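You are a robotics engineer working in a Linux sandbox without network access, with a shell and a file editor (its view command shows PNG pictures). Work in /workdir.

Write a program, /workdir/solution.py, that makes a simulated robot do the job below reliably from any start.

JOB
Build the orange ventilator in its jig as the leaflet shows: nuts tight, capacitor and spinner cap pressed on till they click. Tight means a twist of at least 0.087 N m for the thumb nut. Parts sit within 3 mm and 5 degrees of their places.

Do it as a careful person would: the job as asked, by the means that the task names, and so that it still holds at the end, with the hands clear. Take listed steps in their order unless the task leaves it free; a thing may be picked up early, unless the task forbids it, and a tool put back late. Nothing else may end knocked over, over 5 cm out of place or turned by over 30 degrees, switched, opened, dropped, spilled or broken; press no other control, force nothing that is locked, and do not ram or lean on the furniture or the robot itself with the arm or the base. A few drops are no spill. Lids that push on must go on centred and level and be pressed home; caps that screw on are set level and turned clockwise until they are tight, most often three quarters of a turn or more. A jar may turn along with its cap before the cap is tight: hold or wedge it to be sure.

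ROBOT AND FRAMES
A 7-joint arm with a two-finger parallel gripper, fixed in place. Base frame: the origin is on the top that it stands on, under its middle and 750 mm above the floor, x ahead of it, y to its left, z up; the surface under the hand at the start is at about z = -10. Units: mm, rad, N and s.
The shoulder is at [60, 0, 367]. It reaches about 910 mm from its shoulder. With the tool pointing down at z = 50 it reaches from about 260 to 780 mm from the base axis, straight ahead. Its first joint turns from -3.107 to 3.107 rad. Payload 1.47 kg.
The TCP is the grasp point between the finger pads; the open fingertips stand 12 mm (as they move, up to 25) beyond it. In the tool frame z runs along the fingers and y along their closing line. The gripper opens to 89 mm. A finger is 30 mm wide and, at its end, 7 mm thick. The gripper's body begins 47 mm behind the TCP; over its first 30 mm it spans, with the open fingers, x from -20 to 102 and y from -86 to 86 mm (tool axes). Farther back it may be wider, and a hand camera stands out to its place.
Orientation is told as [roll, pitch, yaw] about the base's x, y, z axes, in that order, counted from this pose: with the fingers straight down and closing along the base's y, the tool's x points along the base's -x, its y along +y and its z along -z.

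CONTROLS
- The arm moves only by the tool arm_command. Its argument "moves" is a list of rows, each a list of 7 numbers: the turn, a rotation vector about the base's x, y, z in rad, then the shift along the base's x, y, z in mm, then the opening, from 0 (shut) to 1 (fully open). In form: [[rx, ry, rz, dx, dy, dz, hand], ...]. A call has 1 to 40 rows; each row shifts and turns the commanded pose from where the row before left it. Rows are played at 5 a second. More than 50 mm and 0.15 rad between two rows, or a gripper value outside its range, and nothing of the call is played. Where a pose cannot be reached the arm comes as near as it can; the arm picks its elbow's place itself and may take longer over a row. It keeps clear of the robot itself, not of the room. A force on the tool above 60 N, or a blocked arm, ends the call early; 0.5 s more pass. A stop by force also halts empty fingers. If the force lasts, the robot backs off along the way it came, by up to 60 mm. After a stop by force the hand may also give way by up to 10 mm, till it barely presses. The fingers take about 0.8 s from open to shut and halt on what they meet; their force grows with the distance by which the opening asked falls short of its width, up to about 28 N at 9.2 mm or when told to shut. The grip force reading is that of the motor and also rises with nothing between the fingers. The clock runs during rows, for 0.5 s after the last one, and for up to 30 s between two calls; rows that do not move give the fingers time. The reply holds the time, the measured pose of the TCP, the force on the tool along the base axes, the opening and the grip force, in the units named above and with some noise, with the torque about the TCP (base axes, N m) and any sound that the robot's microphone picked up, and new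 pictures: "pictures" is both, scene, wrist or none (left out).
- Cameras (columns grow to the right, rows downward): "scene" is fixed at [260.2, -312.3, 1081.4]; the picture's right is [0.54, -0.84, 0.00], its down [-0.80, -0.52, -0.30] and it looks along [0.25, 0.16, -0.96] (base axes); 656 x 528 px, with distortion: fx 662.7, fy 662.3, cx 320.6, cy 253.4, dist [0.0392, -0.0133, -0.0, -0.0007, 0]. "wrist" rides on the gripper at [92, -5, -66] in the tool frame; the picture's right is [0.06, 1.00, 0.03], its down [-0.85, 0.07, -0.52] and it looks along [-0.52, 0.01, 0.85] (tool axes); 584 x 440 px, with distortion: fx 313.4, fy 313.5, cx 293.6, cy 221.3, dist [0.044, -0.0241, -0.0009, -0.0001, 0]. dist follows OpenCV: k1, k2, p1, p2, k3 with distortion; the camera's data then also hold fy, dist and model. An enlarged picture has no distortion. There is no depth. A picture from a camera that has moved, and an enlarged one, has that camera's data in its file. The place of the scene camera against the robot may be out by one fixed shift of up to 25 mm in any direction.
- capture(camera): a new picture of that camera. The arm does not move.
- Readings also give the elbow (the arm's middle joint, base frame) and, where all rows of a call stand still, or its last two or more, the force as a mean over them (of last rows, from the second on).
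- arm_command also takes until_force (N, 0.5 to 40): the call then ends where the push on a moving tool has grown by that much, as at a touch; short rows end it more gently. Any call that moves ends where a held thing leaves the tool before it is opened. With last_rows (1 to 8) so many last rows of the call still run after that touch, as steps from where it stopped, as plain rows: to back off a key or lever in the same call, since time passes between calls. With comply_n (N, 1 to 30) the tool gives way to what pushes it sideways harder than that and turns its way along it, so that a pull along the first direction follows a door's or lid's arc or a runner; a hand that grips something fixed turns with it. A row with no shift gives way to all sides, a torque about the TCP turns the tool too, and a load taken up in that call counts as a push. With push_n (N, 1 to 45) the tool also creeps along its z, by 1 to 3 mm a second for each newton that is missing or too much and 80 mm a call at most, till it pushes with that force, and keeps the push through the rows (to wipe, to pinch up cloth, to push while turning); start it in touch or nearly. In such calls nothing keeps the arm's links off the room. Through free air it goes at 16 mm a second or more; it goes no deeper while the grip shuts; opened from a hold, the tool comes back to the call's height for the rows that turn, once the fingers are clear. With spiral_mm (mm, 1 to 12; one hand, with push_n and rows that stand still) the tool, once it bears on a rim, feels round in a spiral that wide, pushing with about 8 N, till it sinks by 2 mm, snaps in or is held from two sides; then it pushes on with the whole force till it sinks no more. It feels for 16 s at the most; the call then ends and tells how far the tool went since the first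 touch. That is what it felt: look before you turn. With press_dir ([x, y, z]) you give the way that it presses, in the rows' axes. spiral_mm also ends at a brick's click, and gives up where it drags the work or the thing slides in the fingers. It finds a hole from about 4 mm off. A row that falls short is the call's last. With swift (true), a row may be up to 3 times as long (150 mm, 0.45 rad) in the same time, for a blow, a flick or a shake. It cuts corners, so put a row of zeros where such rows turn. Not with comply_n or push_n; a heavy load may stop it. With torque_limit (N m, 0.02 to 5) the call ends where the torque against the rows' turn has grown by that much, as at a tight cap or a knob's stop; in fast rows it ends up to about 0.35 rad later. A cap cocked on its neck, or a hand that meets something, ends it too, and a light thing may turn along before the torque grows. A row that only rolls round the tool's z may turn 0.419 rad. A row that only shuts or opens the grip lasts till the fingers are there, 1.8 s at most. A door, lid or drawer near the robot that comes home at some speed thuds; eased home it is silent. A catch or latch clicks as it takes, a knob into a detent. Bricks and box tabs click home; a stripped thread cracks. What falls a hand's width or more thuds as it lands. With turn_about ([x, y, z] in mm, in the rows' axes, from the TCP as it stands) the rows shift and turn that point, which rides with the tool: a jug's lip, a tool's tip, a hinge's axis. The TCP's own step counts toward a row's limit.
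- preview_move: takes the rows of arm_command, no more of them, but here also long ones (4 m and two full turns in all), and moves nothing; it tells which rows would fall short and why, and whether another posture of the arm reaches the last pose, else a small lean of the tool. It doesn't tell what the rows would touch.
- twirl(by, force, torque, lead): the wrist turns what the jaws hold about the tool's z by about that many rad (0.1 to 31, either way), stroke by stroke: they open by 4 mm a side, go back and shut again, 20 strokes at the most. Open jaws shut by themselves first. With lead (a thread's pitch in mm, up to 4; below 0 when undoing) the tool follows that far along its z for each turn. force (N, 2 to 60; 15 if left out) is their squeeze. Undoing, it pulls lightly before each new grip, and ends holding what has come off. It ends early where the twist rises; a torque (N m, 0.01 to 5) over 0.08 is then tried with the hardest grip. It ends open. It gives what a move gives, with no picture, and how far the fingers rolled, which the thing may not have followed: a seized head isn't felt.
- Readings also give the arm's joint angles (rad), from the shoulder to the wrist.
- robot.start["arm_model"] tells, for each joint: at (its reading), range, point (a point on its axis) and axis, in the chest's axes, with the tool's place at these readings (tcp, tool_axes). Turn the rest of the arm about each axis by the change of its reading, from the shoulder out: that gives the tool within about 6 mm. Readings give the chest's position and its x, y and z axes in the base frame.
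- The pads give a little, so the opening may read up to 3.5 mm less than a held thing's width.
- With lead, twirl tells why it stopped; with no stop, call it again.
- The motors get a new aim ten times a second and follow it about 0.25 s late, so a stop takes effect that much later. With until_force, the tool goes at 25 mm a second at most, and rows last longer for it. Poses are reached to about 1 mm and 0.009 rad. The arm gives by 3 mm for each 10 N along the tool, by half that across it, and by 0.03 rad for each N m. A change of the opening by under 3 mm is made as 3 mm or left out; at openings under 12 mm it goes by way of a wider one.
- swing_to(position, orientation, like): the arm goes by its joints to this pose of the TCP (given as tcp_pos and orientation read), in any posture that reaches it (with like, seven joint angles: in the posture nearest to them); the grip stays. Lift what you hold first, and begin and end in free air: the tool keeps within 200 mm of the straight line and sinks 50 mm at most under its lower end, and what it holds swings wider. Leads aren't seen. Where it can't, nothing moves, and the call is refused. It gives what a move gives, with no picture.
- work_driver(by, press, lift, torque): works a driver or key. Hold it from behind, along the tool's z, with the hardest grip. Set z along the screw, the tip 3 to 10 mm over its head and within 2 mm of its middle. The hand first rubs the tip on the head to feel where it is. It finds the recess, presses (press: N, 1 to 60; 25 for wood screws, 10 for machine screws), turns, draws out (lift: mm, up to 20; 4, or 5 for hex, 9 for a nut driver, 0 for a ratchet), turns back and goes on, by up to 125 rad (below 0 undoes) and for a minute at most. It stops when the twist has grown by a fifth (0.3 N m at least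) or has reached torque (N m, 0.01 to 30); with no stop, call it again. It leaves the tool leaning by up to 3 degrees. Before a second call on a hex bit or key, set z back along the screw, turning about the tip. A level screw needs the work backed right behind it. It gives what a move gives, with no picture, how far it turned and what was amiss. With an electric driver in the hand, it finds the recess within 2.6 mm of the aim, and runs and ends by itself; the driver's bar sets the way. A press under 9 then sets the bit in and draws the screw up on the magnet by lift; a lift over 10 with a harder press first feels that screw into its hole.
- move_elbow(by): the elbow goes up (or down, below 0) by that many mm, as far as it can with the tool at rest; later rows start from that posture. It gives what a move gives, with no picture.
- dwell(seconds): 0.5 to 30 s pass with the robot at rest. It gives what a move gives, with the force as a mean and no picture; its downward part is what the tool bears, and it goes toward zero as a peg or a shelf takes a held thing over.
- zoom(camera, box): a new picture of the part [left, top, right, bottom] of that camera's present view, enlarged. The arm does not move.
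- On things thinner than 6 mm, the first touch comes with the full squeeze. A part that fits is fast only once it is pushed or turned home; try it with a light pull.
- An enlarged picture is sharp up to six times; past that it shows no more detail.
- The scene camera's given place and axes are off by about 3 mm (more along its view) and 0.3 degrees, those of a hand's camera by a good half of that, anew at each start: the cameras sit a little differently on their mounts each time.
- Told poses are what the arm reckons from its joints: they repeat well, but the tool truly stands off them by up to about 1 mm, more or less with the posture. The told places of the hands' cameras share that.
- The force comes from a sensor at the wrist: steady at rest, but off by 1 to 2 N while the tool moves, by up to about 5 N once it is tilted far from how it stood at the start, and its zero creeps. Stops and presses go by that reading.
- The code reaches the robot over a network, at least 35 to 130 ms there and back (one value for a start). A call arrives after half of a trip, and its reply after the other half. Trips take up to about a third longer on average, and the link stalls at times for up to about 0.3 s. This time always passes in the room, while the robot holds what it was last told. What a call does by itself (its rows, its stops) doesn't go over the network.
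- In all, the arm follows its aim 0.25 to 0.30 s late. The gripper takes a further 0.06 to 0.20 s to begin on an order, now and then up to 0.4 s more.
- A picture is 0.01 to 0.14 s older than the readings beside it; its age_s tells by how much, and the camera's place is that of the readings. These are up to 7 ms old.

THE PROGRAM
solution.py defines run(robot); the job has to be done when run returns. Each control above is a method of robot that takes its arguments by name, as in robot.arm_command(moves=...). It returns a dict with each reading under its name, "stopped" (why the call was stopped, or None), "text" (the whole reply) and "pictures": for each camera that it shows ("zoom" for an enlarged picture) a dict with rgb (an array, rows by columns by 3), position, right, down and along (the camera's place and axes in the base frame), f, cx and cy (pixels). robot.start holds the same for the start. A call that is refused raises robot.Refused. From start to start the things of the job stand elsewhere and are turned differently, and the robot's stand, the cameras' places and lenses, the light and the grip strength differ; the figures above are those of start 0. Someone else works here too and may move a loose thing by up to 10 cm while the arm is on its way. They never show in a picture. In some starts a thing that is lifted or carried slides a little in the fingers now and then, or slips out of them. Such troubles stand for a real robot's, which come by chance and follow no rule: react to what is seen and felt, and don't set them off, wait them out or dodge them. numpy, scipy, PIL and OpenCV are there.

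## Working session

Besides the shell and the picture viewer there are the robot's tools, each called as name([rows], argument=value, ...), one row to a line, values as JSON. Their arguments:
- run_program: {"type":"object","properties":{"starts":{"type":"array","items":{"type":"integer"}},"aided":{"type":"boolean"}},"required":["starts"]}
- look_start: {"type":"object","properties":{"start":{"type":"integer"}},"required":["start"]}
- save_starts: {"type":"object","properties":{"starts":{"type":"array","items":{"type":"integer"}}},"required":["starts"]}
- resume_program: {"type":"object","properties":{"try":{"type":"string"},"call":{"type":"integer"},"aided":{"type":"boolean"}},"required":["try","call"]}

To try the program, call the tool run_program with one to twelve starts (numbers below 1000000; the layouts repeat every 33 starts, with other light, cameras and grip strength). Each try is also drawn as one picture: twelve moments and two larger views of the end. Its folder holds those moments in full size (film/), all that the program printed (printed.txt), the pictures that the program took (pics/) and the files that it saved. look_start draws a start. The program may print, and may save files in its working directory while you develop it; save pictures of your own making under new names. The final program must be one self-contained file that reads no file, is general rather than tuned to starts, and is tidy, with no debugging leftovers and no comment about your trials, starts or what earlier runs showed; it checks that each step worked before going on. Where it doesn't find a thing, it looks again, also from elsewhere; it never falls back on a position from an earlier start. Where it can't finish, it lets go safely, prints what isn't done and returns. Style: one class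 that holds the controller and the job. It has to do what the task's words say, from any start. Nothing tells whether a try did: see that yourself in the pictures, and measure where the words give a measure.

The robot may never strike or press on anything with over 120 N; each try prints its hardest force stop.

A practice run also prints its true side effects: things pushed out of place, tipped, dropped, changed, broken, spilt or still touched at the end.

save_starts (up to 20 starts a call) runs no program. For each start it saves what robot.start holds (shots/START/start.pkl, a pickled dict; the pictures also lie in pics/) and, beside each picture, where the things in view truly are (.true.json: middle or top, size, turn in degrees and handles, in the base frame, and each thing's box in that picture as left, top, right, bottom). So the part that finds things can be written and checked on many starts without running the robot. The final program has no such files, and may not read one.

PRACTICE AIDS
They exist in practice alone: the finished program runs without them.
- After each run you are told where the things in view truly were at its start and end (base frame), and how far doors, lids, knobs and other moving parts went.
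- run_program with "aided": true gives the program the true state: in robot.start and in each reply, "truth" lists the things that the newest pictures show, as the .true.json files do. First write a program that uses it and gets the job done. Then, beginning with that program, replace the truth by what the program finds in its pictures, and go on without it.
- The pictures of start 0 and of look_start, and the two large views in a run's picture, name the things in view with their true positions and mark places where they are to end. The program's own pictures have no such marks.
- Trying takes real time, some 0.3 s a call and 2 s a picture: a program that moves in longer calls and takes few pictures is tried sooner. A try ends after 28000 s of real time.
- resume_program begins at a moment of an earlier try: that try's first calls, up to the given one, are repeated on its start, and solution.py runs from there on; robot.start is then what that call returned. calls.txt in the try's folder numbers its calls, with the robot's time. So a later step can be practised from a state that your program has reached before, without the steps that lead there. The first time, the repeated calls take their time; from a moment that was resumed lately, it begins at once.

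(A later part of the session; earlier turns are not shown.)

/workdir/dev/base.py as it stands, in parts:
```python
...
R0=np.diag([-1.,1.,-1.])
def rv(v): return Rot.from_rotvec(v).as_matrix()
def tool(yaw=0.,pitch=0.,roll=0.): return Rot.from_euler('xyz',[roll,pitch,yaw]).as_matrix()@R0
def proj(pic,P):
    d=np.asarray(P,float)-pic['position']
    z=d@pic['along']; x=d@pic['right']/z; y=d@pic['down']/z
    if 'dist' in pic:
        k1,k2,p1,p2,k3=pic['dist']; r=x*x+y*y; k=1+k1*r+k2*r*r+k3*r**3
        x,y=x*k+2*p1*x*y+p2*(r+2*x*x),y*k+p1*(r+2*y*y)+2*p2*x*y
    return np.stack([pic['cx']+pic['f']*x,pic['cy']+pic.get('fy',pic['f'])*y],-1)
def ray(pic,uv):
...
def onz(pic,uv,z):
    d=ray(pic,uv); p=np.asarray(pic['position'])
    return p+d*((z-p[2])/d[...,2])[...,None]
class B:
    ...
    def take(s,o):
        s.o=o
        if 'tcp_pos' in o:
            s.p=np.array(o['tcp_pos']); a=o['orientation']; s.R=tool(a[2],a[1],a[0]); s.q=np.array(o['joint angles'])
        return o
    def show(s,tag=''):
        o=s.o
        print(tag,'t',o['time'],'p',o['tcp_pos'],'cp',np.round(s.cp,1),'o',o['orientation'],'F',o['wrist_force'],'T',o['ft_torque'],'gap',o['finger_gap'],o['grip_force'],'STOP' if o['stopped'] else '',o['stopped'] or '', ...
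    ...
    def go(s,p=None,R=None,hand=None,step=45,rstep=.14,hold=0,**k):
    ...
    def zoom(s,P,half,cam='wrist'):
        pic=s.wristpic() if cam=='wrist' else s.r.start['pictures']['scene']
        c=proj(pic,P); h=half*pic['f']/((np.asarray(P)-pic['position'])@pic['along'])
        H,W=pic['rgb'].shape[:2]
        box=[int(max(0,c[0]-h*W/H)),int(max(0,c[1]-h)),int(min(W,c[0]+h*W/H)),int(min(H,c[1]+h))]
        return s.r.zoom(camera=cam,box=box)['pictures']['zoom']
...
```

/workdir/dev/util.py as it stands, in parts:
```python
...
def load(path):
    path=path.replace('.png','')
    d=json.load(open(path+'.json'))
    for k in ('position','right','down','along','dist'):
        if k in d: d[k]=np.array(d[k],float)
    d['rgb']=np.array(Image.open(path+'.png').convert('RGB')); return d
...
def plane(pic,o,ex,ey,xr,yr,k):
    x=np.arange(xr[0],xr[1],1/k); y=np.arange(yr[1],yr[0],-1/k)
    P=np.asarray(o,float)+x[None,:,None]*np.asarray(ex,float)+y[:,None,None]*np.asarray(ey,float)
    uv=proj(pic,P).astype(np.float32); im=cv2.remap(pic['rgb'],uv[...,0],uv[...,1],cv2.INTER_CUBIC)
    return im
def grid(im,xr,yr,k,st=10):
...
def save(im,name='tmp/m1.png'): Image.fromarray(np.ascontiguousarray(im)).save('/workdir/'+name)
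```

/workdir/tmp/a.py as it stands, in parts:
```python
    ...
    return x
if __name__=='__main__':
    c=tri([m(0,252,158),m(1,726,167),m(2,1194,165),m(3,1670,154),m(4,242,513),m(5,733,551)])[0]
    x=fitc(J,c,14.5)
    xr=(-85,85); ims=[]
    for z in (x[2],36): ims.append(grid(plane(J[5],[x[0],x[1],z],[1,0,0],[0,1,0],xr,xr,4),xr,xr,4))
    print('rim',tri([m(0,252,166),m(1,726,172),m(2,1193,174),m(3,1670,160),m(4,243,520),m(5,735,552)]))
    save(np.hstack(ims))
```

View /workdir/tmp/m1.png

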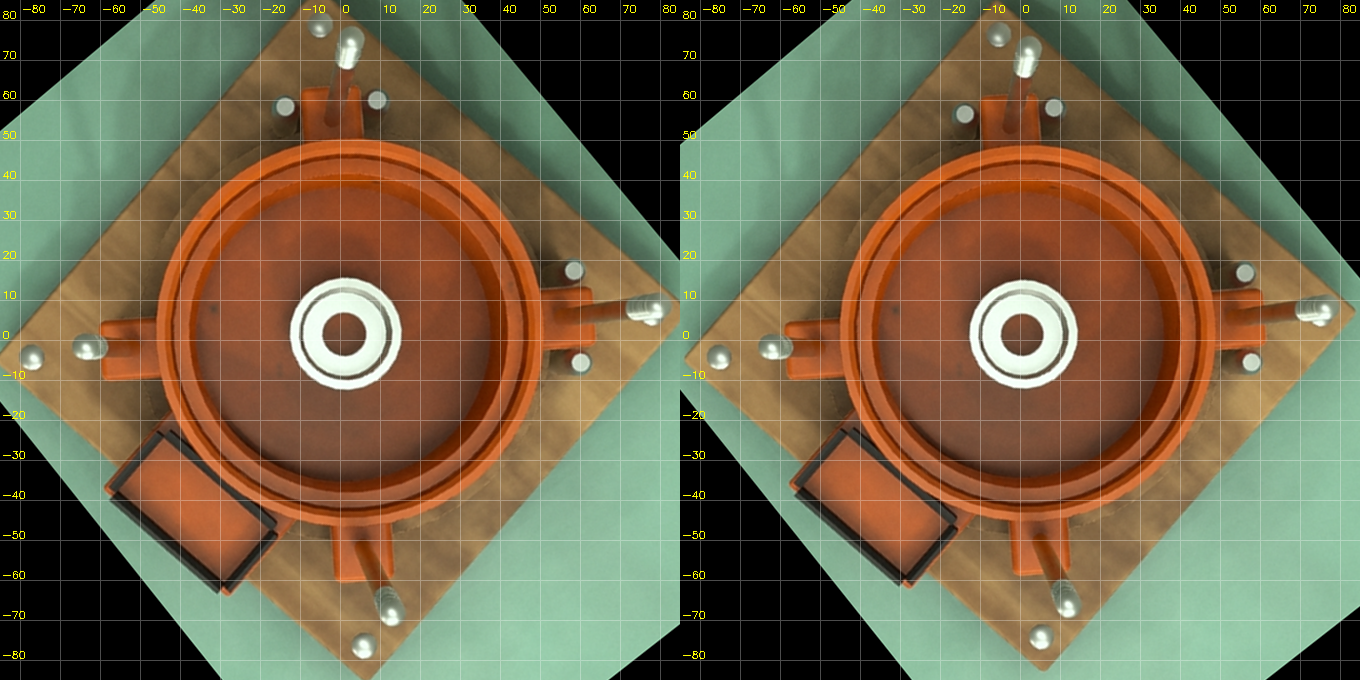

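```bash
cd /workdir; cat >> dev/base.py <<'E'
    def fk(s,q):
        m=s.r.start['arm_model']; R=np.eye(3); t=np.array(s.r.start['chest position'],float); ax=[]; pt=[]
        for i in range(7):
            a=np.array(m['axis'][i]); a/=np.linalg.norm(a); c=np.array(m['point'][i]); ax.append(R@a); pt.append(R@c+t)
            Ri=rv(a*(q[i]-m['at'][i])); t=t+R@(c-Ri@c); R=R@Ri
        return R@m['tcp']+t, R@np.array(m['tool_axes']).T, np.array(ax), np.array(pt)
    def ik(s,p,R):
        a=np.arctan2(p[1],p[0]-60); y=R[:,1]; phi=np.arctan2(y[1],y[0])+np.pi/2
        q=np.array([a,.4,0,1.9,0,.9,(a-phi+np.pi)%(2*np.pi)-np.pi]); fr=[0,1,3,4,5,6]
        for _ in range(60):
            P,Q,ax,pt=s.fk(q); e=np.r_[(p-P)/300,Rot.from_matrix(R@Q.T).as_rotvec()]
            if np.linalg.norm(e)<1e-4: break
            J=np.vstack([np.cross(ax,P-pt).T/300,ax.T])[:,fr]
            d=J.T@np.linalg.solve(J@J.T+1e-3*np.eye(6),e); q[fr]+=d*min(1,.3/abs(d).max())
        return q,np.linalg.norm(e)
    def swing(s,p,R):
        p=np.array(p,float); q,e=s.ik(p,R)
        o=s.take(s.r.swing_to(position=[float(v) for v in p],orientation=[float(v) for v in Rot.from_matrix(R@R0).as_euler('xyz')],like=[float(v) for v in q]))
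        s.cp=p; s.cR=R; print('ik',q.round(2),round(e,4),'got',s.q); return o
E
cat > dev/e1.py <<'E'
def run(robot):
    b=B(robot); sc=robot.start['pictures']['scene']
    P=np.array([520,-400,170.]); v=P-sc['position']; v/=np.linalg.norm(v)
    z=np.array([0,0,-1.]); z-=v*(z@v); z/=np.linalg.norm(z)
    for name,y in (('side',v),('front',np.cross(z,v))):
        R=np.array([np.cross(y,z),y,z]).T
        b.swing(P,R); b.show(name); print(b.o['text'])
        b.zoom(P-z*90,150,'scene')
        b.go(hand=.2,hold=4); b.zoom(P-z*50,90,'scene'); b.show()
        b.go(hand=1,hold=4)
    for a in (-1,0,1):
        b.swing([60+450*np.cos(a),450*np.sin(a),300],tool(a+np.pi+1.57)); b.show('a')
        b.go(hold=2); b.show('held')
    b.go(hand=.2,hold=4,pictures='wrist')
    b.go(hand=.5,hold=4,pictures='wrist')
    b.go(hand=0.05,hold=4,pictures='wrist')
E
cat dev/base.py dev/e1.py > solution.py
```

```text
(no output)
```

run_program(starts=[3])

```text
start 3: the program ran to its end; ended at 35 s after 19 calls; force stops 0; side effects: none; picture: runs/005_start3/film.png
truly, at the start (base frame, mm): bronze bush middle [428.0, -226.0, 3.0], turned -41.0 degrees; bronze bush middle [594.0, -240.0, 3.0], turned 41.0 degrees; wound stator middle [261.0, 201.0, 14.0], turned 70.0 degrees; motor rotor middle [359.0, -5.0, 56.0], turned 95.0 degrees; nylon spacer middle [571.0, -341.0, 2.0], turned -157.0 degrees; front shell middle [475.0, 61.0, 20.0], turned 42.0 degrees; black grommet middle [277.0, -147.0, 1.0], turned 93.0 degrees; black grommet middle [643.0, -243.0, 1.0], turned -59.0 degrees; black grommet middle [632.0, -325.0, 1.0], turned 20.0 degrees; black grommet middle [519.0, -240.0, 1.0], turned 29.0 degrees; fan impeller middle [732.0, -184.0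, 7.0], turned -49.0 degrees; thumb nut middle [432.0, -307.0, 3.0], turned 157.0 degrees; thumb nut middle [380.0, -162.0, 3.0], turned -173.0 degrees; thumb nut middle [224.0, -32.0, 3.0], turned 177.0 degrees; thumb nut middle [546.0, -417.0, 3.0], turned -92.0 degrees; run capacitor middle [335.0, -214.0, 5.0], turned -6.0 degrees
truly, at the end (base frame, mm): bronze bush middle [428.0, -226.0, 3.0], turned -41.0 degrees; bronze bush middle [594.0, -240.0, 3.0], turned 41.0 degrees; wound stator middle [261.0, 201.0, 14.0], turned 70.0 degrees; motor rotor middle [359.0, -5.0, 56.0], turned 95.0 degrees; nylon spacer middle [571.0, -341.0, 2.0], turned -157.0 degrees; front shell middle [475.0, 61.0, 20.0], turned 42.0 degrees; black grommet middle [277.0, -147.0, 1.0], turned 93.0 degrees; black grommet middle [643.0, -243.0, 1.0], turned -59.0 degrees; black grommet middle [632.0, -325.0, 1.0], turned 20.0 degrees; black grommet middle [519.0, -240.0, 1.0], turned 29.0 degrees; fan impeller middle [732.0, -184.0, 7.0], turned -49.0 degrees; thumb nut middle [432.0, -307.0, 3.0], turned 157.0 degrees; thumb nut middle [380.0, -162.0, 3.0], turned -173.0 degrees; thumb nut middle [224.0, -32.0, 3.0], turned 177.0 degrees; thumb nut middle [546.0, -417.0, 3.0], turned -92.0 degrees; run capacitor middle [335.0, -214.0, 5.0], turned -6.0 degrees
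[519.9, -400.2, 170.0]
orientation: [-0.772, 0.004, 0.48]
wrist_force: [-0.1, 1.0, 0.3]
ft_torque: [-0.06, 0.0, -0.05]
finger_gap: 88.9
grip_force: 0.1
joint angles: [0.136, 0.752, -0.935, 2.19, -0.534, -0.279, 2.791]
elbow: [287.0, -11.9, 560.0]
chest position: [0.0, -0.1, 367.0]
chest axes: [[1.0, 0.0, 0.0], [0.0, 1.0, 0.0], [0.0, 0.0, 1.0]]
 t 4.6 p [520.2, -400.0, 169.5] cp [ 520. -400.  170.] o [-0.778, 0.002, 0.48] F [-0.2, 1.0, 0.0] T [-0.08, -0.03, -0.04] gap 17.8 0.1   
ik [-0.73  0.49  0.    2.   -1.9   0.26 -0.97] 0.0 got [-0.712  0.492 -0.021  1.991 -1.913  0.251 -0.949]
front t 12.0 p [520.6, -400.1, 170.0] cp [ 520. -400.  170.] o [0.005, -0.777, -1.091] F [-0.2, 0.9, 0.1] T [-0.07, -0.02, -0.03] gap 88.9 0.0   
time: 12.0
tcp_pos: [520.6, -400.1, 170.0]
orientation: [0.005, -0.777, -1.091]
wrist_force: [-0.2, 0.9, 0.1]
ft_torque: [-0.07, -0.02, -0.03]
finger_gap: 88.9
grip_force: 0.0
joint angles: [-0.712, 0.492, -0.021, 1.991, -1.913, 0.251, -0.949]
elbow: [199.0, -121.2, 600.0]
chest position: [0.0, -0.1, 367.0]
chest axes: [[1.0, 0.0, 0.0], [0.0, 1.0, 0.0], [0.0, 0.0, 1.0]]
 t 14.5 p [520.4, -400.0, 169.5] cp [ 520. -400.  170.] o [0.005, -0.777, -1.093] F [-0.2, 1.0, 0.2] T [-0.07, -0.02, -0.03] gap 17.8 0.1   
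ik [-1.   -0.04  0.    2.16  0.    1.01 -1.57] 0.0001 got [-9.760e-01 -3.800e-02 -2.300e-02  2.166e+00 -2.000e-03  1.012e+00
 -1.564e+00]
a t 19.9 p [302.8, -377.9, 300.1] cp [ 303.1 -378.7  300. ] o [0.002, 0.0, -2.576] F [0.0, -0.1, -0.2] T [0.01, 0.0, 0.01] gap 88.9 0.1   
held t 21.1 p [303.0, -378.2, 300.0] cp [ 303.1 -378.7  300. ] o [0.002, 0.0, -2.576] F [0.0, -0.2, -0.2] T [0.03, 0.0, 0.0] gap 88.9 0.0   
ik [ 0.   -0.04  0.    2.16  0.    1.01 -1.57] 0.0001 got [-1.900e-02 -3.300e-02  1.600e-02  2.159e+00  2.000e-03  1.019e+00
 -1.578e+00]
a t 23.8 p [509.9, -1.4, 299.9] cp [510.   0. 300.] o [-0.004, 0.002, -1.569] F [0.0, 0.1, -0.1] T [-0.01, 0.0, 0.0] gap 88.9 0.0   
held t 25.8 p [510.5, -0.2, 299.8] cp [510.   0. 300.] o [-0.004, 0.002, -1.569] F [-0.1, -0.1, -0.2] T [0.01, -0.02, 0.0] gap 88.9 0.0   
ik [ 1.   -0.03  0.    2.16  0.    1.01 -1.57] 0.0001 got [ 8.660e-01 -3.300e-02  1.340e-01  2.157e+00  2.000e-03  1.019e+00
 -1.573e+00]
a t 27.9 p [302.9, 379.2, 300.0] cp [303.1 378.7 300. ] o [-0.002, -0.003, -0.569] F [-0.1, -0.1, -0.1] T [0.01, -0.02, 0.0] gap 88.9 0.0   
held t 29.1 p [303.4, 378.9, 299.9] cp [303.1 378.7 300. ] o [-0.002, -0.002, -0.573] F [0.1, -0.1, 0.0] T [0.02, 0.01, -0.01] gap 88.9 0.2
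```

```bash
cd /workdir; grep -v '^[a-z_ ]*:' runs/005_start3/printed.txt | cut -c1-200; ls runs/005_start3/pics/*.png
```

```text
ik [-0.73  0.49  0.    2.   -1.9   0.26  3.75] 0.0 got [ 0.136  0.752 -0.935  2.19  -0.534 -0.279  2.791]
side t 2.4 p [519.9, -400.2, 170.0] cp [ 520. -400.  170.] o [-0.772, 0.004, 0.48] F [-0.1, 1.0, 0.3] T [-0.06, 0.0, -0.05] gap 88.9 0.1   
 t 4.6 p [520.2, -400.0, 169.5] cp [ 520. -400.  170.] o [-0.778, 0.002, 0.48] F [-0.2, 1.0, 0.0] T [-0.08, -0.03, -0.04] gap 17.8 0.1   
ik [-0.73  0.49  0.    2.   -1.9   0.26 -0.97] 0.0 got [-0.712  0.492 -0.021  1.991 -1.913  0.251 -0.949]
front t 12.0 p [520.6, -400.1, 170.0] cp [ 520. -400.  170.] o [0.005, -0.777, -1.091] F [-0.2, 0.9, 0.1] T [-0.07, -0.02, -0.03] gap 88.9 0.0   
 t 14.5 p [520.4, -400.0, 169.5] cp [ 520. -400.  170.] o [0.005, -0.777, -1.093] F [-0.2, 1.0, 0.2] T [-0.07, -0.02, -0.03] gap 17.8 0.1   
ik [-1.   -0.04  0.    2.16  0.    1.01 -1.57] 0.0001 got [-9.760e-01 -3.800e-02 -2.300e-02  2.166e+00 -2.000e-03  1.012e+00
 -1.564e+00]
a t 19.9 p [302.8, -377.9, 300.1] cp [ 303.1 -378.7  300. ] o [0.002, 0.0, -2.576] F [0.0, -0.1, -0.2] T [0.01, 0.0, 0.01] gap 88.9 0.1   
held t 21.1 p [303.0, -378.2, 300.0] cp [ 303.1 -378.7  300. ] o [0.002, 0.0, -2.576] F [0.0, -0.2, -0.2] T [0.03, 0.0, 0.0] gap 88.9 0.0   
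ik [ 0.   -0.04  0.    2.16  0.    1.01 -1.57] 0.0001 got [-1.900e-02 -3.300e-02  1.600e-02  2.159e+00  2.000e-03  1.019e+00
 -1.578e+00]
a t 23.8 p [509.9, -1.4, 299.9] cp [510.   0. 300.] o [-0.004, 0.002, -1.569] F [0.0, 0.1, -0.1] T [-0.01, 0.0, 0.0] gap 88.9 0.0   
held t 25.8 p [510.5, -0.2, 299.8] cp [510.   0. 300.] o [-0.004, 0.002, -1.569] F [-0.1, -0.1, -0.2] T [0.01, -0.02, 0.0] gap 88.9 0.0   
ik [ 1.   -0.03  0.    2.16  0.    1.01 -1.57] 0.0001 got [ 8.660e-01 -3.300e-02  1.340e-01  2.157e+00  2.000e-03  1.019e+00
 -1.573e+00]
a t 27.9 p [302.9, 379.2, 300.0] cp [303.1 378.7 300. ] o [-0.002, -0.003, -0.569] F [-0.1, -0.1, -0.1] T [0.01, -0.02, 0.0] gap 88.9 0.0   
held t 29.1 p [303.4, 378.9, 299.9] cp [303.1 378.7 300. ] o [-0.002, -0.002, -0.573] F [0.1, -0.1, 0.0] T [0.02, 0.01, -0.01] gap 88.9 0.2   
runs/005_start3/pics/000_scene.png
runs/005_start3/pics/000_wrist.png
runs/005_start3/pics/002_zoom.png
runs/005_start3/pics/004_zoom.png
runs/005_start3/pics/009_zoom.png
runs/005_start3/pics/011_zoom.png
runs/005_start3/pics/021_wrist.png
runs/005_start3/pics/023_wrist.png
runs/005_start3/pics/024_wrist.png
```

```bash
cd /workdir; cat > tmp/b.py <<'E'
import sys; sys.path.insert(0,'dev')
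from util import *
from base import tool
L=lambda n: load(f'runs/005_start3/pics/{n:03d}_zoom')
ims=[]
xr=(-130,130); yr=(-40,240); k=2.6
for n,p,o,ax in ((2,[519.9,-400.2,170],[-0.772,0.004,0.48],0),(9,[520.6,-400.1,170],[0.005,-0.777,-1.091],1),(11,[520.4,-400.0,169.5],[0.005,-0.777,-1.093],1)):
    R=tool(o[2],o[1],o[0])
    ims.append(grid(plane(L(n),p,R[:,ax],-R[:,2],xr,yr,k),xr,yr,k,20))
w=[cv2.resize(load(f'runs/005_start3/pics/{n:03d}_wrist')['rgb'],(ims[0].shape[1],400))[200:] for n in (21,23,24)]
save(np.vstack([np.hstack(ims),np.hstack(w)]))
E
python3 tmp/b.py
```

```text
(no output)
```

View /workdir/tmp/m1.png

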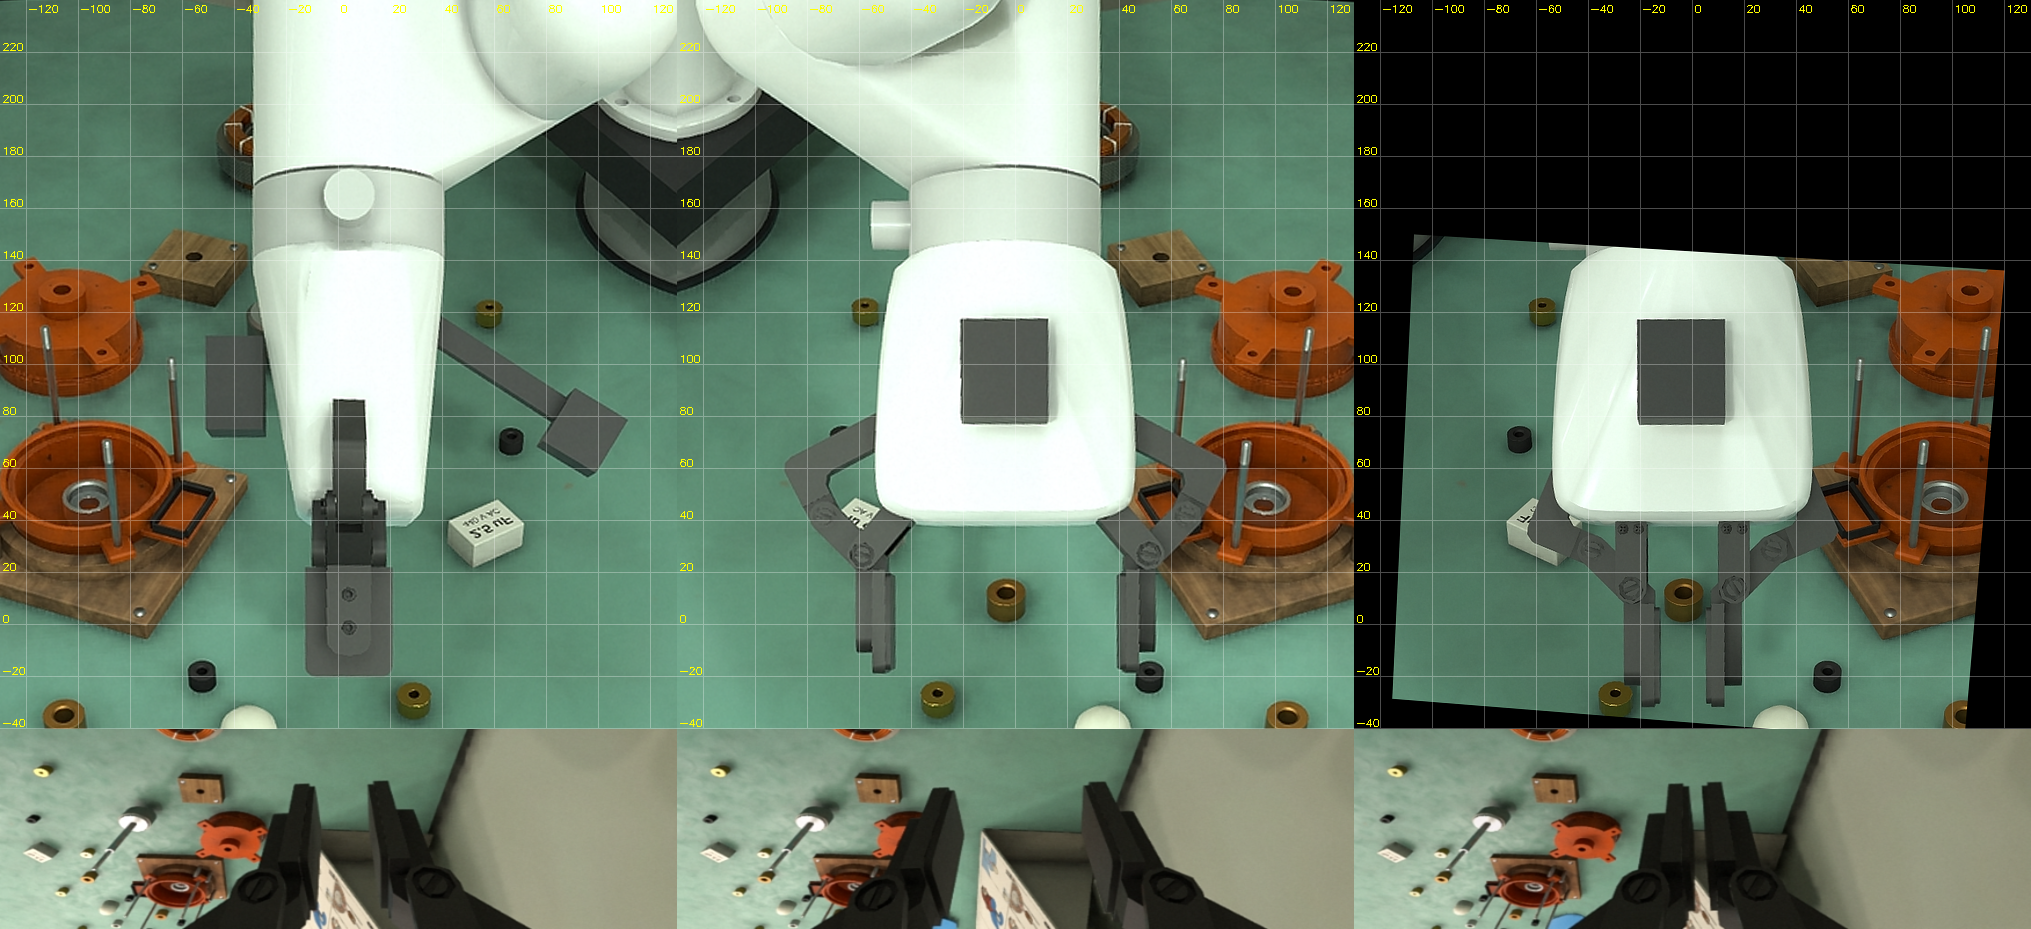

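```bash
cd /workdir; cat > tmp/c.py <<'E'
import sys; sys.path.insert(0,'dev')
from util import *
from base import rv
from scipy.optimize import least_squares
from scipy.ndimage import map_coordinates, gaussian_filter
L=lambda n: load(f'runs/004_start3/pics/{n:03d}_zoom')
def corr(p,c):
    A=np.array([p['right'],p['down'],p['along']]).T; q=dict(p); q['position']=p['position']+A@c[:3]; q['right'],q['down'],q['along']=(A@rv(c[3:6]*1e-3)).T; return q
def search(p,P,T,w):
    u=proj(p,P); t=proj(p,P+.1*T)-u; n=np.stack([t[:,1],-t[:,0]],-1); n/=np.linalg.norm(n,axis=1)[:,None]
    s=np.arange(-w-1,w+1.01,.25); q=u[:,None]+s[None,:,None]*n[:,None]
    if 'g' not in p: p['g']=gaussian_filter(np.log(p['rgb']+15.),(.7,.7,0))
    v=np.stack([map_coordinates(p['g'][...,c],[q[...,1],q[...,0]],order=1,mode='nearest') for c in range(3)],-1)
    g=np.linalg.norm(v[:,8:]-v[:,:-8],axis=-1); i=g.argmax(1); ok=(i>0)&(i<g.shape[1]-1)&(g.max(1)>.08)
    return ok,(u+s[4:-4][i][:,None]*n),n
J=[L(n) for n in (44,46,49,51,54,57)]
a=np.linspace(0,2*np.pi,100,endpoint=False); C=np.stack([np.cos(a),np.sin(a),0*a],-1); CT=np.stack([-np.sin(a),np.cos(a),0*a],-1)
def model(x,p):
    c=np.r_[x[6:8],0]; P=[];T=[]
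    for z,r in (x[8:10],x[10:12]):
        P.append(c+r*C+[0,0,z]); T.append(CT)
    for i in range(4):
        s=c+x[12]*np.array([np.cos(x[13]+i*np.pi/2),np.sin(x[13]+i*np.pi/2),0])
        d=s-p['position']; d[2]=0; d/=np.linalg.norm(d); e=np.array([-d[1],d[0],0])
        z=np.linspace(x[15]-45,x[15]-3,20)
        for sg in (-1,1): P.append(s+sg*x[14]*e+z[:,None]*[0,0,1]); T.append(np.tile([0,0,1.],(20,1)))
        ctr=s+[0,0,x[15]-x[14]]; v=ctr-p['position']; v/=np.linalg.norm(v); up=np.cross(v,e); up*=np.sign(up[2])
        b=np.linspace(.3,np.pi-.3,10)[:,None]; P.append(ctr+x[14]*(np.cos(b)*e+np.sin(b)*up)); T.append(-np.sin(b)*e+np.cos(b)*up)
    return np.vstack(P),np.vstack(T)
x=np.array([0,0,0,0,0,0,525.7,-105,27.6,14,23,5.5,52.5,.075,2.5,102])
def run(x,views,ws,prior):
    x0=x.copy()
    for w in ws:
        obs=[]
        for p in views:
            q=corr(p,x); obs.append(search(q,*model(x,q),w)); p['g']=q['g']
        def f(x):
            out=[]
            for p,(ok,u,n) in zip(views,obs):
                q=corr(p,x); out.append(((proj(q,model(x,q)[0])-u)*n).sum(1)[ok])
            return np.r_[np.concatenate(out),x[:6]/prior]
        r=least_squares(f,x,loss='cauchy',f_scale=max(.6,w/4),x_scale='jac'); x=r.x
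    print(np.round(x,2),len(r.fun),np.median(abs(r.fun)).round(2)); return x
np.set_printoptions(suppress=True,linewidth=200)
x5=run(x,J[:5],(8,6,4,2.5,2),np.array([2,2,2,3,3,3]))
x=run(x5,J,(8,6,4,2.5,2),np.array([2,2,2,3,3,3]))
np.save('tmp/cal3.npy',x)
ims=[]
for p in (J[0],J[2],J[5]):
    q=corr(p,x); im=q['rgb'].copy()
    for u in proj(q,model(x,q)[0]): cv2.circle(im,tuple(np.round(u).astype(int)),0,(0,0,255),-1)
    ims.append(im)
cal=x[:6]
def side(p,c,xr,yr,k):
    p=corr(p,cal); d=np.r_[c[:2]-p['position'][:2],0]; d/=np.linalg.norm(d)
    return grid(plane(p,[c[0],c[1],0],[d[1],-d[0],0],[0,0,1],xr,yr,k),xr,yr,k,5 if k>5.5 else 10)
save(np.hstack(ims))
E
python3 tmp/c.py
```

```text
[  -0.46  -21.46   -0.11   -4.79    1.97    0.32  525.35 -104.52  -17.22   16.21  -23.73    6.22   60.35    0.07    2.52   71.85] 1926 0.28
[  -0.58  -16.94   -0.18   -6.01    2.02    0.18  525.43 -104.61   -6.43   15.71  -12.73    6.02   58.49    0.07    2.43   79.74] 2005 0.27
```

View /workdir/tmp/m1.png

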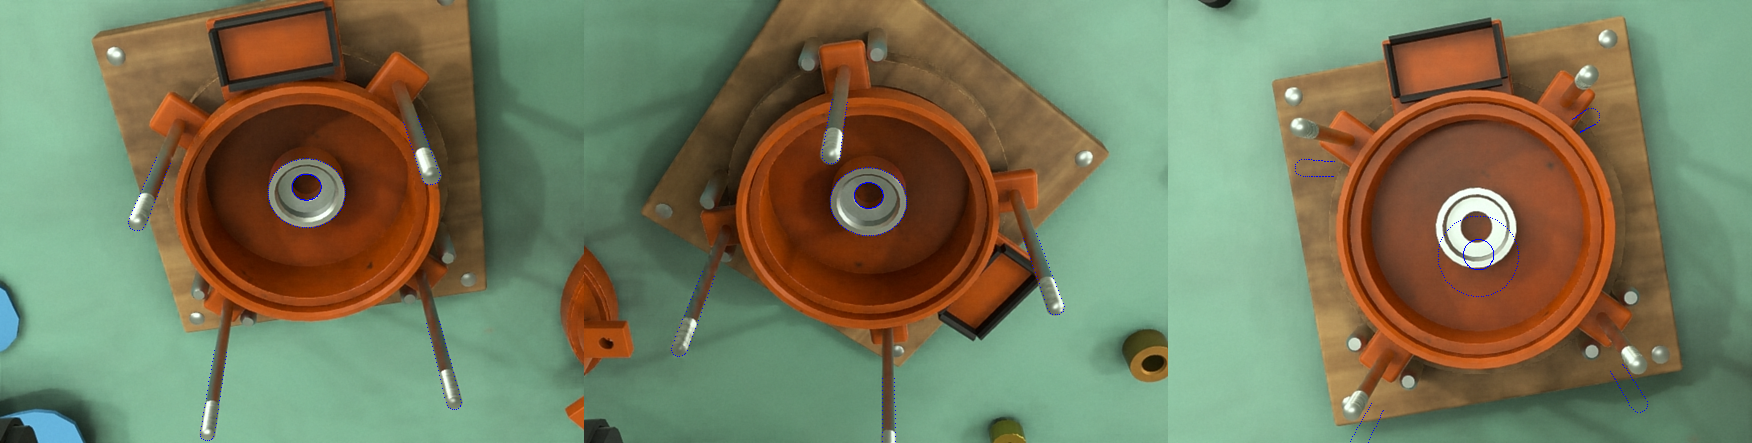

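```bash
cd /workdir; python3 - <<'E'
s=open('tmp/c.py').read()
s=s.replace("""            return np.r_[np.concatenate(out),x[:6]/prior]
        r=least_squares(f,x,loss='cauchy',f_scale=max(.6,w/4),x_scale='jac'); x=r.x""","""            e=np.concatenate(out); k=max(.6,w/4)
            return np.r_[np.sign(e)*k*np.sqrt(np.log1p((e/k)**2))*.3,x[:6]/prior]
        r=least_squares(f,x,x_scale='jac'); x=r.x""")
s=s.replace("x5=run(x,J[:5],(8,6,4,2.5,2),np.array([2,2,2,3,3,3]))\nx=run(x5,J,(8,6,4,2.5,2)","x=run(x,J,(10,10,8,6,4,2.5,2)")
s=s[:s.index("save(np.hstack(ims))")]+'''
if __name__=='__main__':
  cen=x[6:8]; print(cen)
  q=corr(J[0],cal)
  a=side(J[0],cen,(-80,80),(-10,110),4)
  b=side(L(74),np.array([359,-5]),(-35,35),(-10,125),4)
  c=side(L(76),np.array([359,-5]),(-25,25),(-10,50),9)
  d=side(L(69),np.array([261,201]),(-50,50),(-20,60),6)
  e=side(L(64),np.array([475,61]),(-65,65),(-20,70),6)
  f=side(L(75),np.array([359,-5]),(-15,15),(65,125),9)
  def row(ims):
    h=max(i.shape[0] for i in ims); return np.hstack([np.pad(i,((0,h-i.shape[0]),(0,4),(0,0))) for i in ims])
  r1=row([a,b,c,f]); r2=row([d,e]); w=max(r1.shape[1],r2.shape[1])
  save(np.vstack([np.pad(r,((0,0),(0,w-r.shape[1]),(0,0))) for r in (r1,r2)]))
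'''
open('tmp/c.py','w').write(s)
E
python3 tmp/c.py
```

```text
[  -0.69   -2.02   -0.03    0.9     1.42    0.43  525.66 -104.88   22.5    14.28   16.68    5.51   53.21    0.07    2.2    98.67] 2212 0.08
[ 525.65613508 -104.87726277]
```

View /workdir/tmp/m1.png

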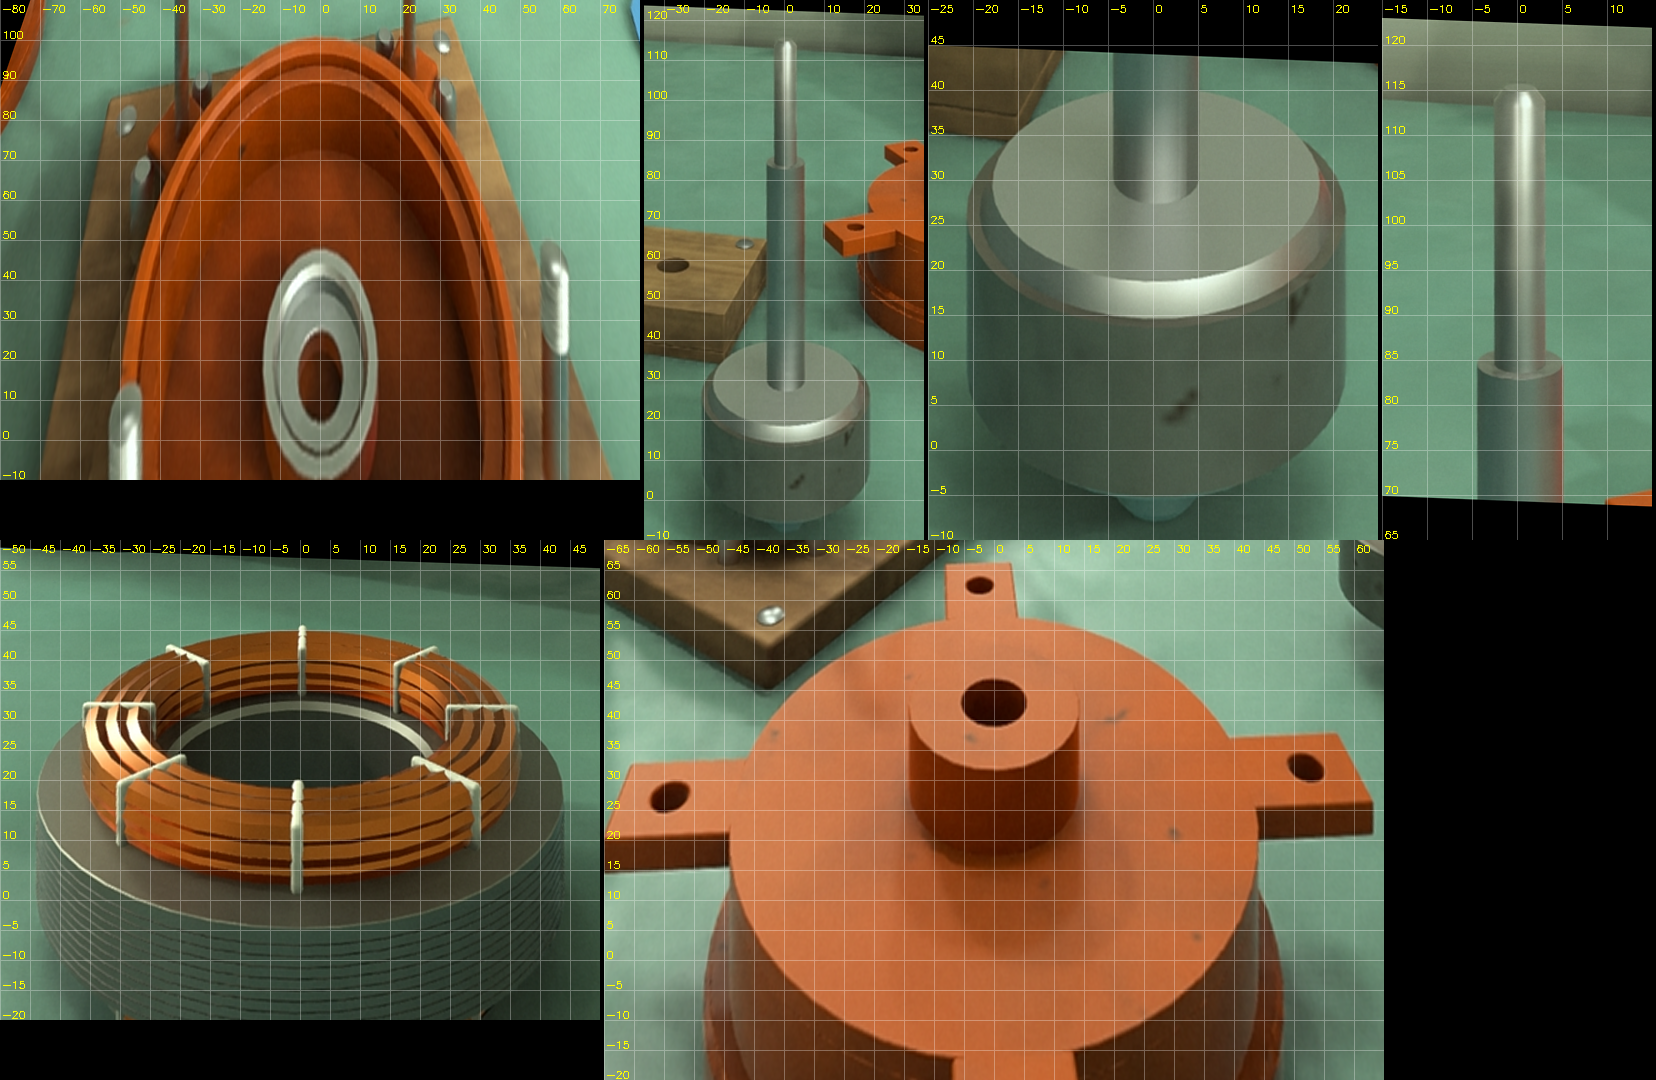

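```bash
cd /workdir; cat > tmp/d.py <<'E'
import sys; sys.path.insert(0,'dev'); sys.path.insert(0,'tmp')
from util import *
from base import rv
from scipy.ndimage import map_coordinates, gaussian_filter
cal=np.load('tmp/cal3.npy')
def corr(p,c=cal):
    A=np.array([p['right'],p['down'],p['along']]).T; q=dict(p); q['position']=p['position']+A@c[:3]; q['right'],q['down'],q['along']=(A@rv(c[3:6]*1e-3)).T; return q
L=lambda n,r=4: corr(load(glob.glob(f'runs/00{r}_start3/pics/{n:03d}_zoom.png')[0]))
def hough(views,c,rs,zs,n=10):
    a=np.linspace(0,2*np.pi,90,endpoint=False); C=np.stack([np.cos(a),np.sin(a),0*a],-1)
    S=np.zeros((len(zs),len(rs)))
    for p in views:
        g=gaussian_filter(np.log(p['rgb']+15.),(.7,.7,0))
        def smp(dr):
            P=np.r_[c,0]+(rs[None,:,None,None]+dr)*C+zs[:,None,None,None]*np.array([0,0,1.]); u=proj(p,P)
            return np.stack([map_coordinates(g[...,k],[u[...,1],u[...,0]],order=1,mode='nearest') for k in range(3)],-1)
        dr=np.linalg.norm(np.r_[c,zs.mean()]-p['position'])/p['f']
        S+=np.minimum(np.linalg.norm(smp(dr)-smp(-dr),axis=-1),.25).mean(-1)/len(views)/.25
    from scipy.ndimage import maximum_filter
    i,j=np.nonzero(S==maximum_filter(S,(9,7))); o=np.argsort(-S[i,j])[:n]
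    return [(round(float(rs[j[k]]),2),round(float(zs[i[k]])+4,2),round(float(S[i[k],j[k]]),2)) for k in o]
def centre(views,c,r,z):
    from scipy.optimize import minimize
    a=np.linspace(0,2*np.pi,90,endpoint=False); C=np.stack([np.cos(a),np.sin(a),0*a],-1)
    x=np.array([*c,z,r],float)
    for sg in (4,2,.8):
        G=[gaussian_filter(np.log(p['rgb']+15.),(sg,sg,0)) for p in views]
        def f(x):
            s=0
            for p,g in zip(views,G):
                dr=np.linalg.norm(x[:3]-p['position'])/p['f']
                sm=lambda d:(lambda u:np.stack([map_coordinates(g[...,k],[u[...,1],u[...,0]],order=1,mode='nearest') for k in range(3)],-1))(proj(p,x[:3]+(x[3]+d)*C))
                s-=np.sqrt(np.linalg.norm(sm(dr)-sm(-dr),axis=-1)).mean()
            return s
        x=minimize(f,x,method='Nelder-Mead',options=dict(initial_simplex=np.vstack([x,x+.4*np.eye(4)]),xatol=.01)).x
    return x
if __name__=='__main__':
    J=[L(n) for n in (44,46,49,51,54,57)]
    print('jig (r, height above table, score)',hough(J,cal[6:8],np.arange(4,56,.2),np.arange(0,42,.3),14))
    F=[L(n) for n in (61,64,66)]+[L(43,3)]
    x=centre(F,(475,61),5.2,43); print(x); print('front',hough(F,x[:2],np.arange(4,52,.2),np.arange(-5,46,.3),10))
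    S=[L(n) for n in (69,71)]+[L(47,3)]
    x=centre(S,(261,201),43,24); print(x); print('stator',hough(S,x[:2],np.arange(18,45,.2),np.arange(-5,36,.3),14))
    I=[L(n) for n in (78,81)]+[L(32,3)]
    x=centre(I,(730,-183),17,17); print(x); print('imp',hough(I,x[:2],np.arange(2,20,.1),np.arange(-5,26,.3),5))
    R=[L(n) for n in (74,76)]+[L(52,3)]
    x=centre(R,(359.3,-5),18.5,30); print(x); print('rotor',hough(R,x[:2],np.arange(15,23,.1),np.arange(-5,36,.3),6))
    for nm,n,c,r,z in (('nut',9,(432,-307),8.5,8.3),('bush',13,(428,-226),10.3,9.3),('spacer',23,(571,-341),8.5,7.7),('grom',27,(632,-325),7,5.7)):
        V=[L(n,3)]; x=centre(V,c,r,z); print(nm,x.round(2),hough(V,x[:2],np.arange(2,12,.05),np.arange(-6,12,.1),6))
    xr=(-40,40); yr=(30,80); yaw=cal[13]+np.pi*1.25; ey=np.array([np.cos(yaw),np.sin(yaw),0]); ex=np.array([ey[1],-ey[0],0])
    ims=[[grid(plane(p,[*cal[6:8],z],ex,ey,xr,yr,6),xr,yr,6,5) for p in (J[0],J[1],J[5],J[4])] for z in (28,33)]
    save(np.vstack([np.hstack(r) for r in ims]))
E
python3 tmp/d.py
```

```text
jig (r, height above table, score) [(5.6, 20.8, 1.0), (5.4, 20.8, 1.0), (5.8, 20.5, 1.0), (5.2, 20.8, 1.0), (5.6, 20.5, 1.0), (5.4, 20.5, 1.0), (5.2, 20.5, 1.0), (5.8, 20.2, 1.0), (5.6, 20.2, 1.0), (5.4, 20.2, 1.0), (5.2, 21.4, 1.0), (5.4, 21.4, 1.0), (5.4, 21.1, 1.0), (5.2, 21.1, 1.0)]
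[474.93980285  60.54659312  42.7839588    5.27984549]
front [(5.2, 46.4, 0.86), (42.8, 32.3, 0.67), (13.8, 31.7, 0.55), (14.4, 46.4, 0.51), (46.4, 8.9, 0.47), (4.8, 37.1, 0.45), (5.0, 38.9, 0.44), (46.4, -1.0, 0.41), (47.0, 1.7, 0.4), (5.8, 30.8, 0.37)]
[261.10511929 199.90089259  23.60562147  42.55871398]
stator [(24.4, 31.7, 0.81), (35.6, 35.3, 0.77), (24.2, 33.5, 0.76), (25.0, 35.6, 0.74), (35.6, 33.5, 0.74), (24.8, 37.7, 0.74), (24.6, 39.8, 0.73), (21.6, 25.7, 0.7), (35.6, 29.3, 0.67), (21.6, 27.5, 0.66), (28.0, 22.7, 0.66), (21.4, 12.8, 0.64), (29.8, 25.7, 0.63), (30.2, 37.7, 0.63)]
[ 735.474231   -177.49729517   14.32761517   21.13741644]
imp [(3.1, 18.2, 0.78), (3.1, 20.9, 0.76), (2.3, 19.7, 0.73), (2.7, 26.0, 0.43), (2.9, 2.3, 0.41)]
[359.22889719  -5.22313837  30.36608659  18.100184  ]
rotor [(18.1, 34.4, 0.61), (20.5, 32.3, 0.53), (19.6, 31.7, 0.47), (20.9, 14.0, 0.39), (18.0, 30.5, 0.38), (19.3, 33.5, 0.38)]
nut [ 432.24 -306.25    6.88    8.52] [(2.65, 11.0, 1.0), (2.7, 11.0, 1.0), (2.65, 10.9, 1.0), (2.7, 10.9, 1.0), (8.5, 10.9, 0.93), (2.2, 11.5, 0.59)]
bush [ 428.25 -225.88    9.42   10.4 ] [(4.9, 12.6, 1.0), (4.95, 12.6, 1.0), (4.95, 12.7, 1.0), (10.4, 13.4, 1.0), (5.95, 13.6, 0.9), (10.35, 0.9, 0.51)]
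spacer [ 569.79 -338.97    7.73    6.98] [(2.7, 7.9, 0.44), (3.0, 8.2, 0.44), (7.3, 10.2, 0.43), (6.95, 11.8, 0.42), (6.45, 9.1, 0.41), (3.8, 9.2, 0.4)]
grom [ 631.8  -322.65    4.75    5.15] [(5.15, 8.8, 0.41), (2.05, 2.9, 0.38), (2.7, 11.3, 0.38), (4.65, 9.4, 0.38), (5.55, 6.9, 0.37), (5.35, 7.2, 0.37)]
```

View /workdir/tmp/m1.png

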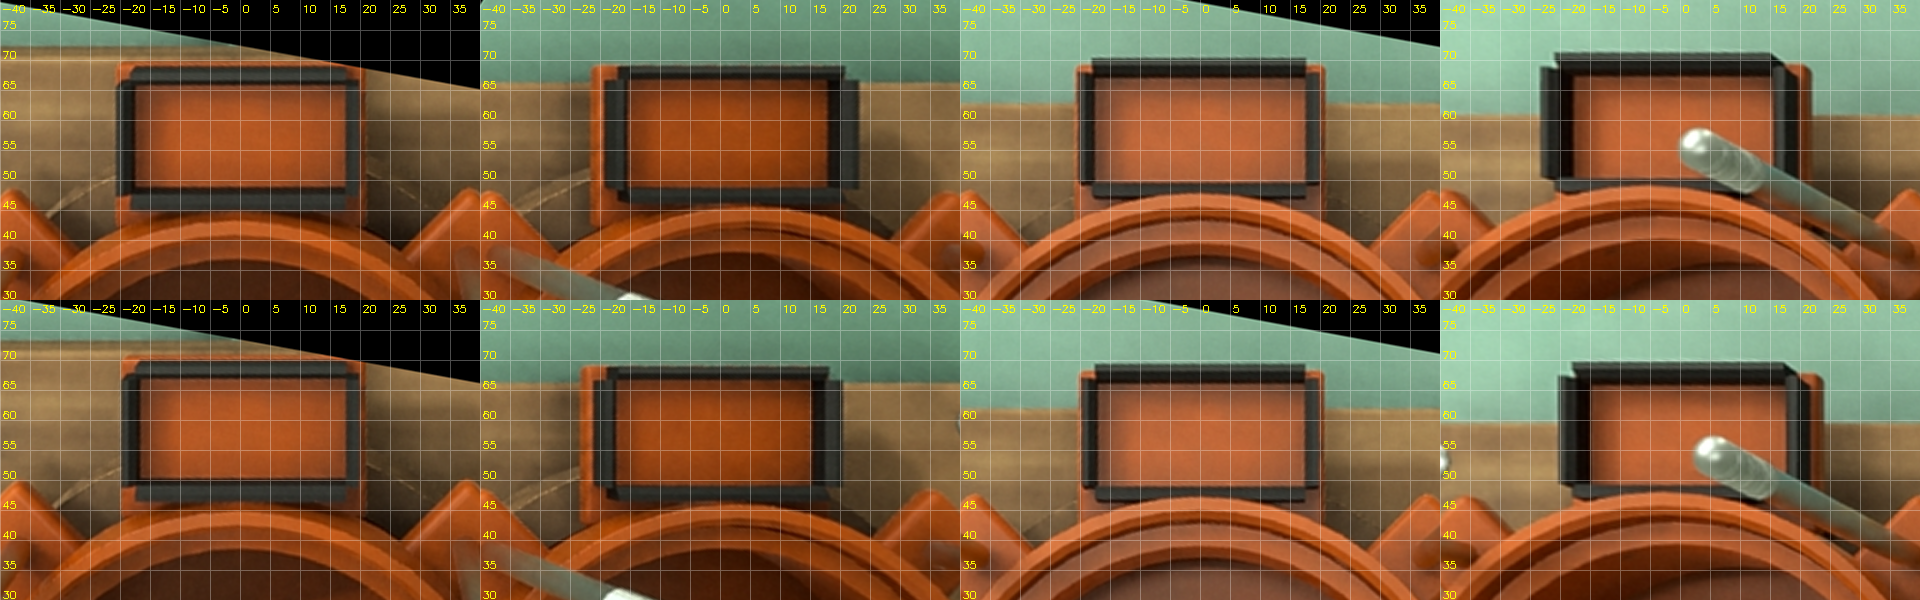

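```bash
cd /workdir; cat > tmp/e.py <<'E'
import sys; sys.path.insert(0,'dev')
from util import *
np.set_printoptions(suppress=True,precision=1)
def leaf(i,bl,br,tl,z):
    p=load(f'shots/{i}/pics/000_scene'); A=onz(p,bl,z); B=onz(p,br,z); e=(B-A)/np.linalg.norm(B-A); d=ray(p,tl)
    T=p['position']+d*((A-p['position'])@e)/(d@e); print(i,A,B,np.linalg.norm(B-A),T-A,np.hypot(*(T-A)[:2]))
    return p
leaf(3,(400,232),(573,377),(488,70),-4); leaf(7,(453,213),(580,329),(527,86),-3); leaf(11,(316,231),(533,299),(370,67),-4)
obs=[]
for i,pts,z in ((7,[(100,190),(222,212),(296,139)],0),(8,[(80,154),(128,209),(277,166)],0),(3,[(0,162),(84,204),(211,127)],0),(17,[(110,94),(130,166),(305,130)],0)):
    p=load(f'shots/{i}/pics/000_scene'); print(i,[onz(p,u,100) for u in pts])
E
python3 tmp/e.py
cat > dev/e1.py <<'E'
def run(robot):
    b=B(robot)
    b.go(b.cp+[0,0,max(0,340-b.cp[2])])
    az=np.radians([-85,-50,-15,20,55])
    if np.arctan2(b.cp[1],b.cp[0]-60)>-.25: az=az[::-1]
    for a in az:
        u=np.array([np.cos(a),np.sin(a),0]); t=np.array([-u[1],u[0],0])
        A=np.array([-u,t,[0,0,-1]]).T
        if np.linalg.det(A)<0: A[:,0]*=-1
        R=A@b.cam_R.T
        p=np.array([60,0,500])+u*450-R@b.cam_t
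        b.swing(p,R); b.go(hold=1,pictures='wrist'); b.show()
    robot.capture(camera='scene')
E
cat dev/base.py dev/e1.py > solution.py
```

```text
3 [542.4 114.6  -4. ] [ 854.3 -137.9   -4. ] 401.2531366324322 [ 91.6 113.2 269.6] 145.61807491945675
7 [527.3 161.9  -3. ] [ 784.7 -121.4   -3. ] 382.8116567066536 [ 92.   83.6 253. ] 124.31696993082416
11 [ 448.2 -156.4   -4. ] [ 484.6 -579.7   -4. ] 424.90056488238366 [171.5  14.7 271.3] 172.11827911037338
7 [array([ -99.3, -148.8,  100. ]), array([ 152.1, -139.8,  100. ]), array([163.3, 182.4, 100. ])]
8 [array([-103.7, -125.8,  100. ]), array([ 172.9, -106.1,  100. ]), array([163.2, 210.4, 100. ])]
3 [array([-144.2,  -84.8,  100. ]), array([  80.3, -145.6,  100. ]), array([133.7, 180.2, 100. ])]
17 [array([-140.5, -130.2,  100. ]), array([ 121.9, -116.5,  100. ]), array([117.5, 218.1, 100. ])]
```

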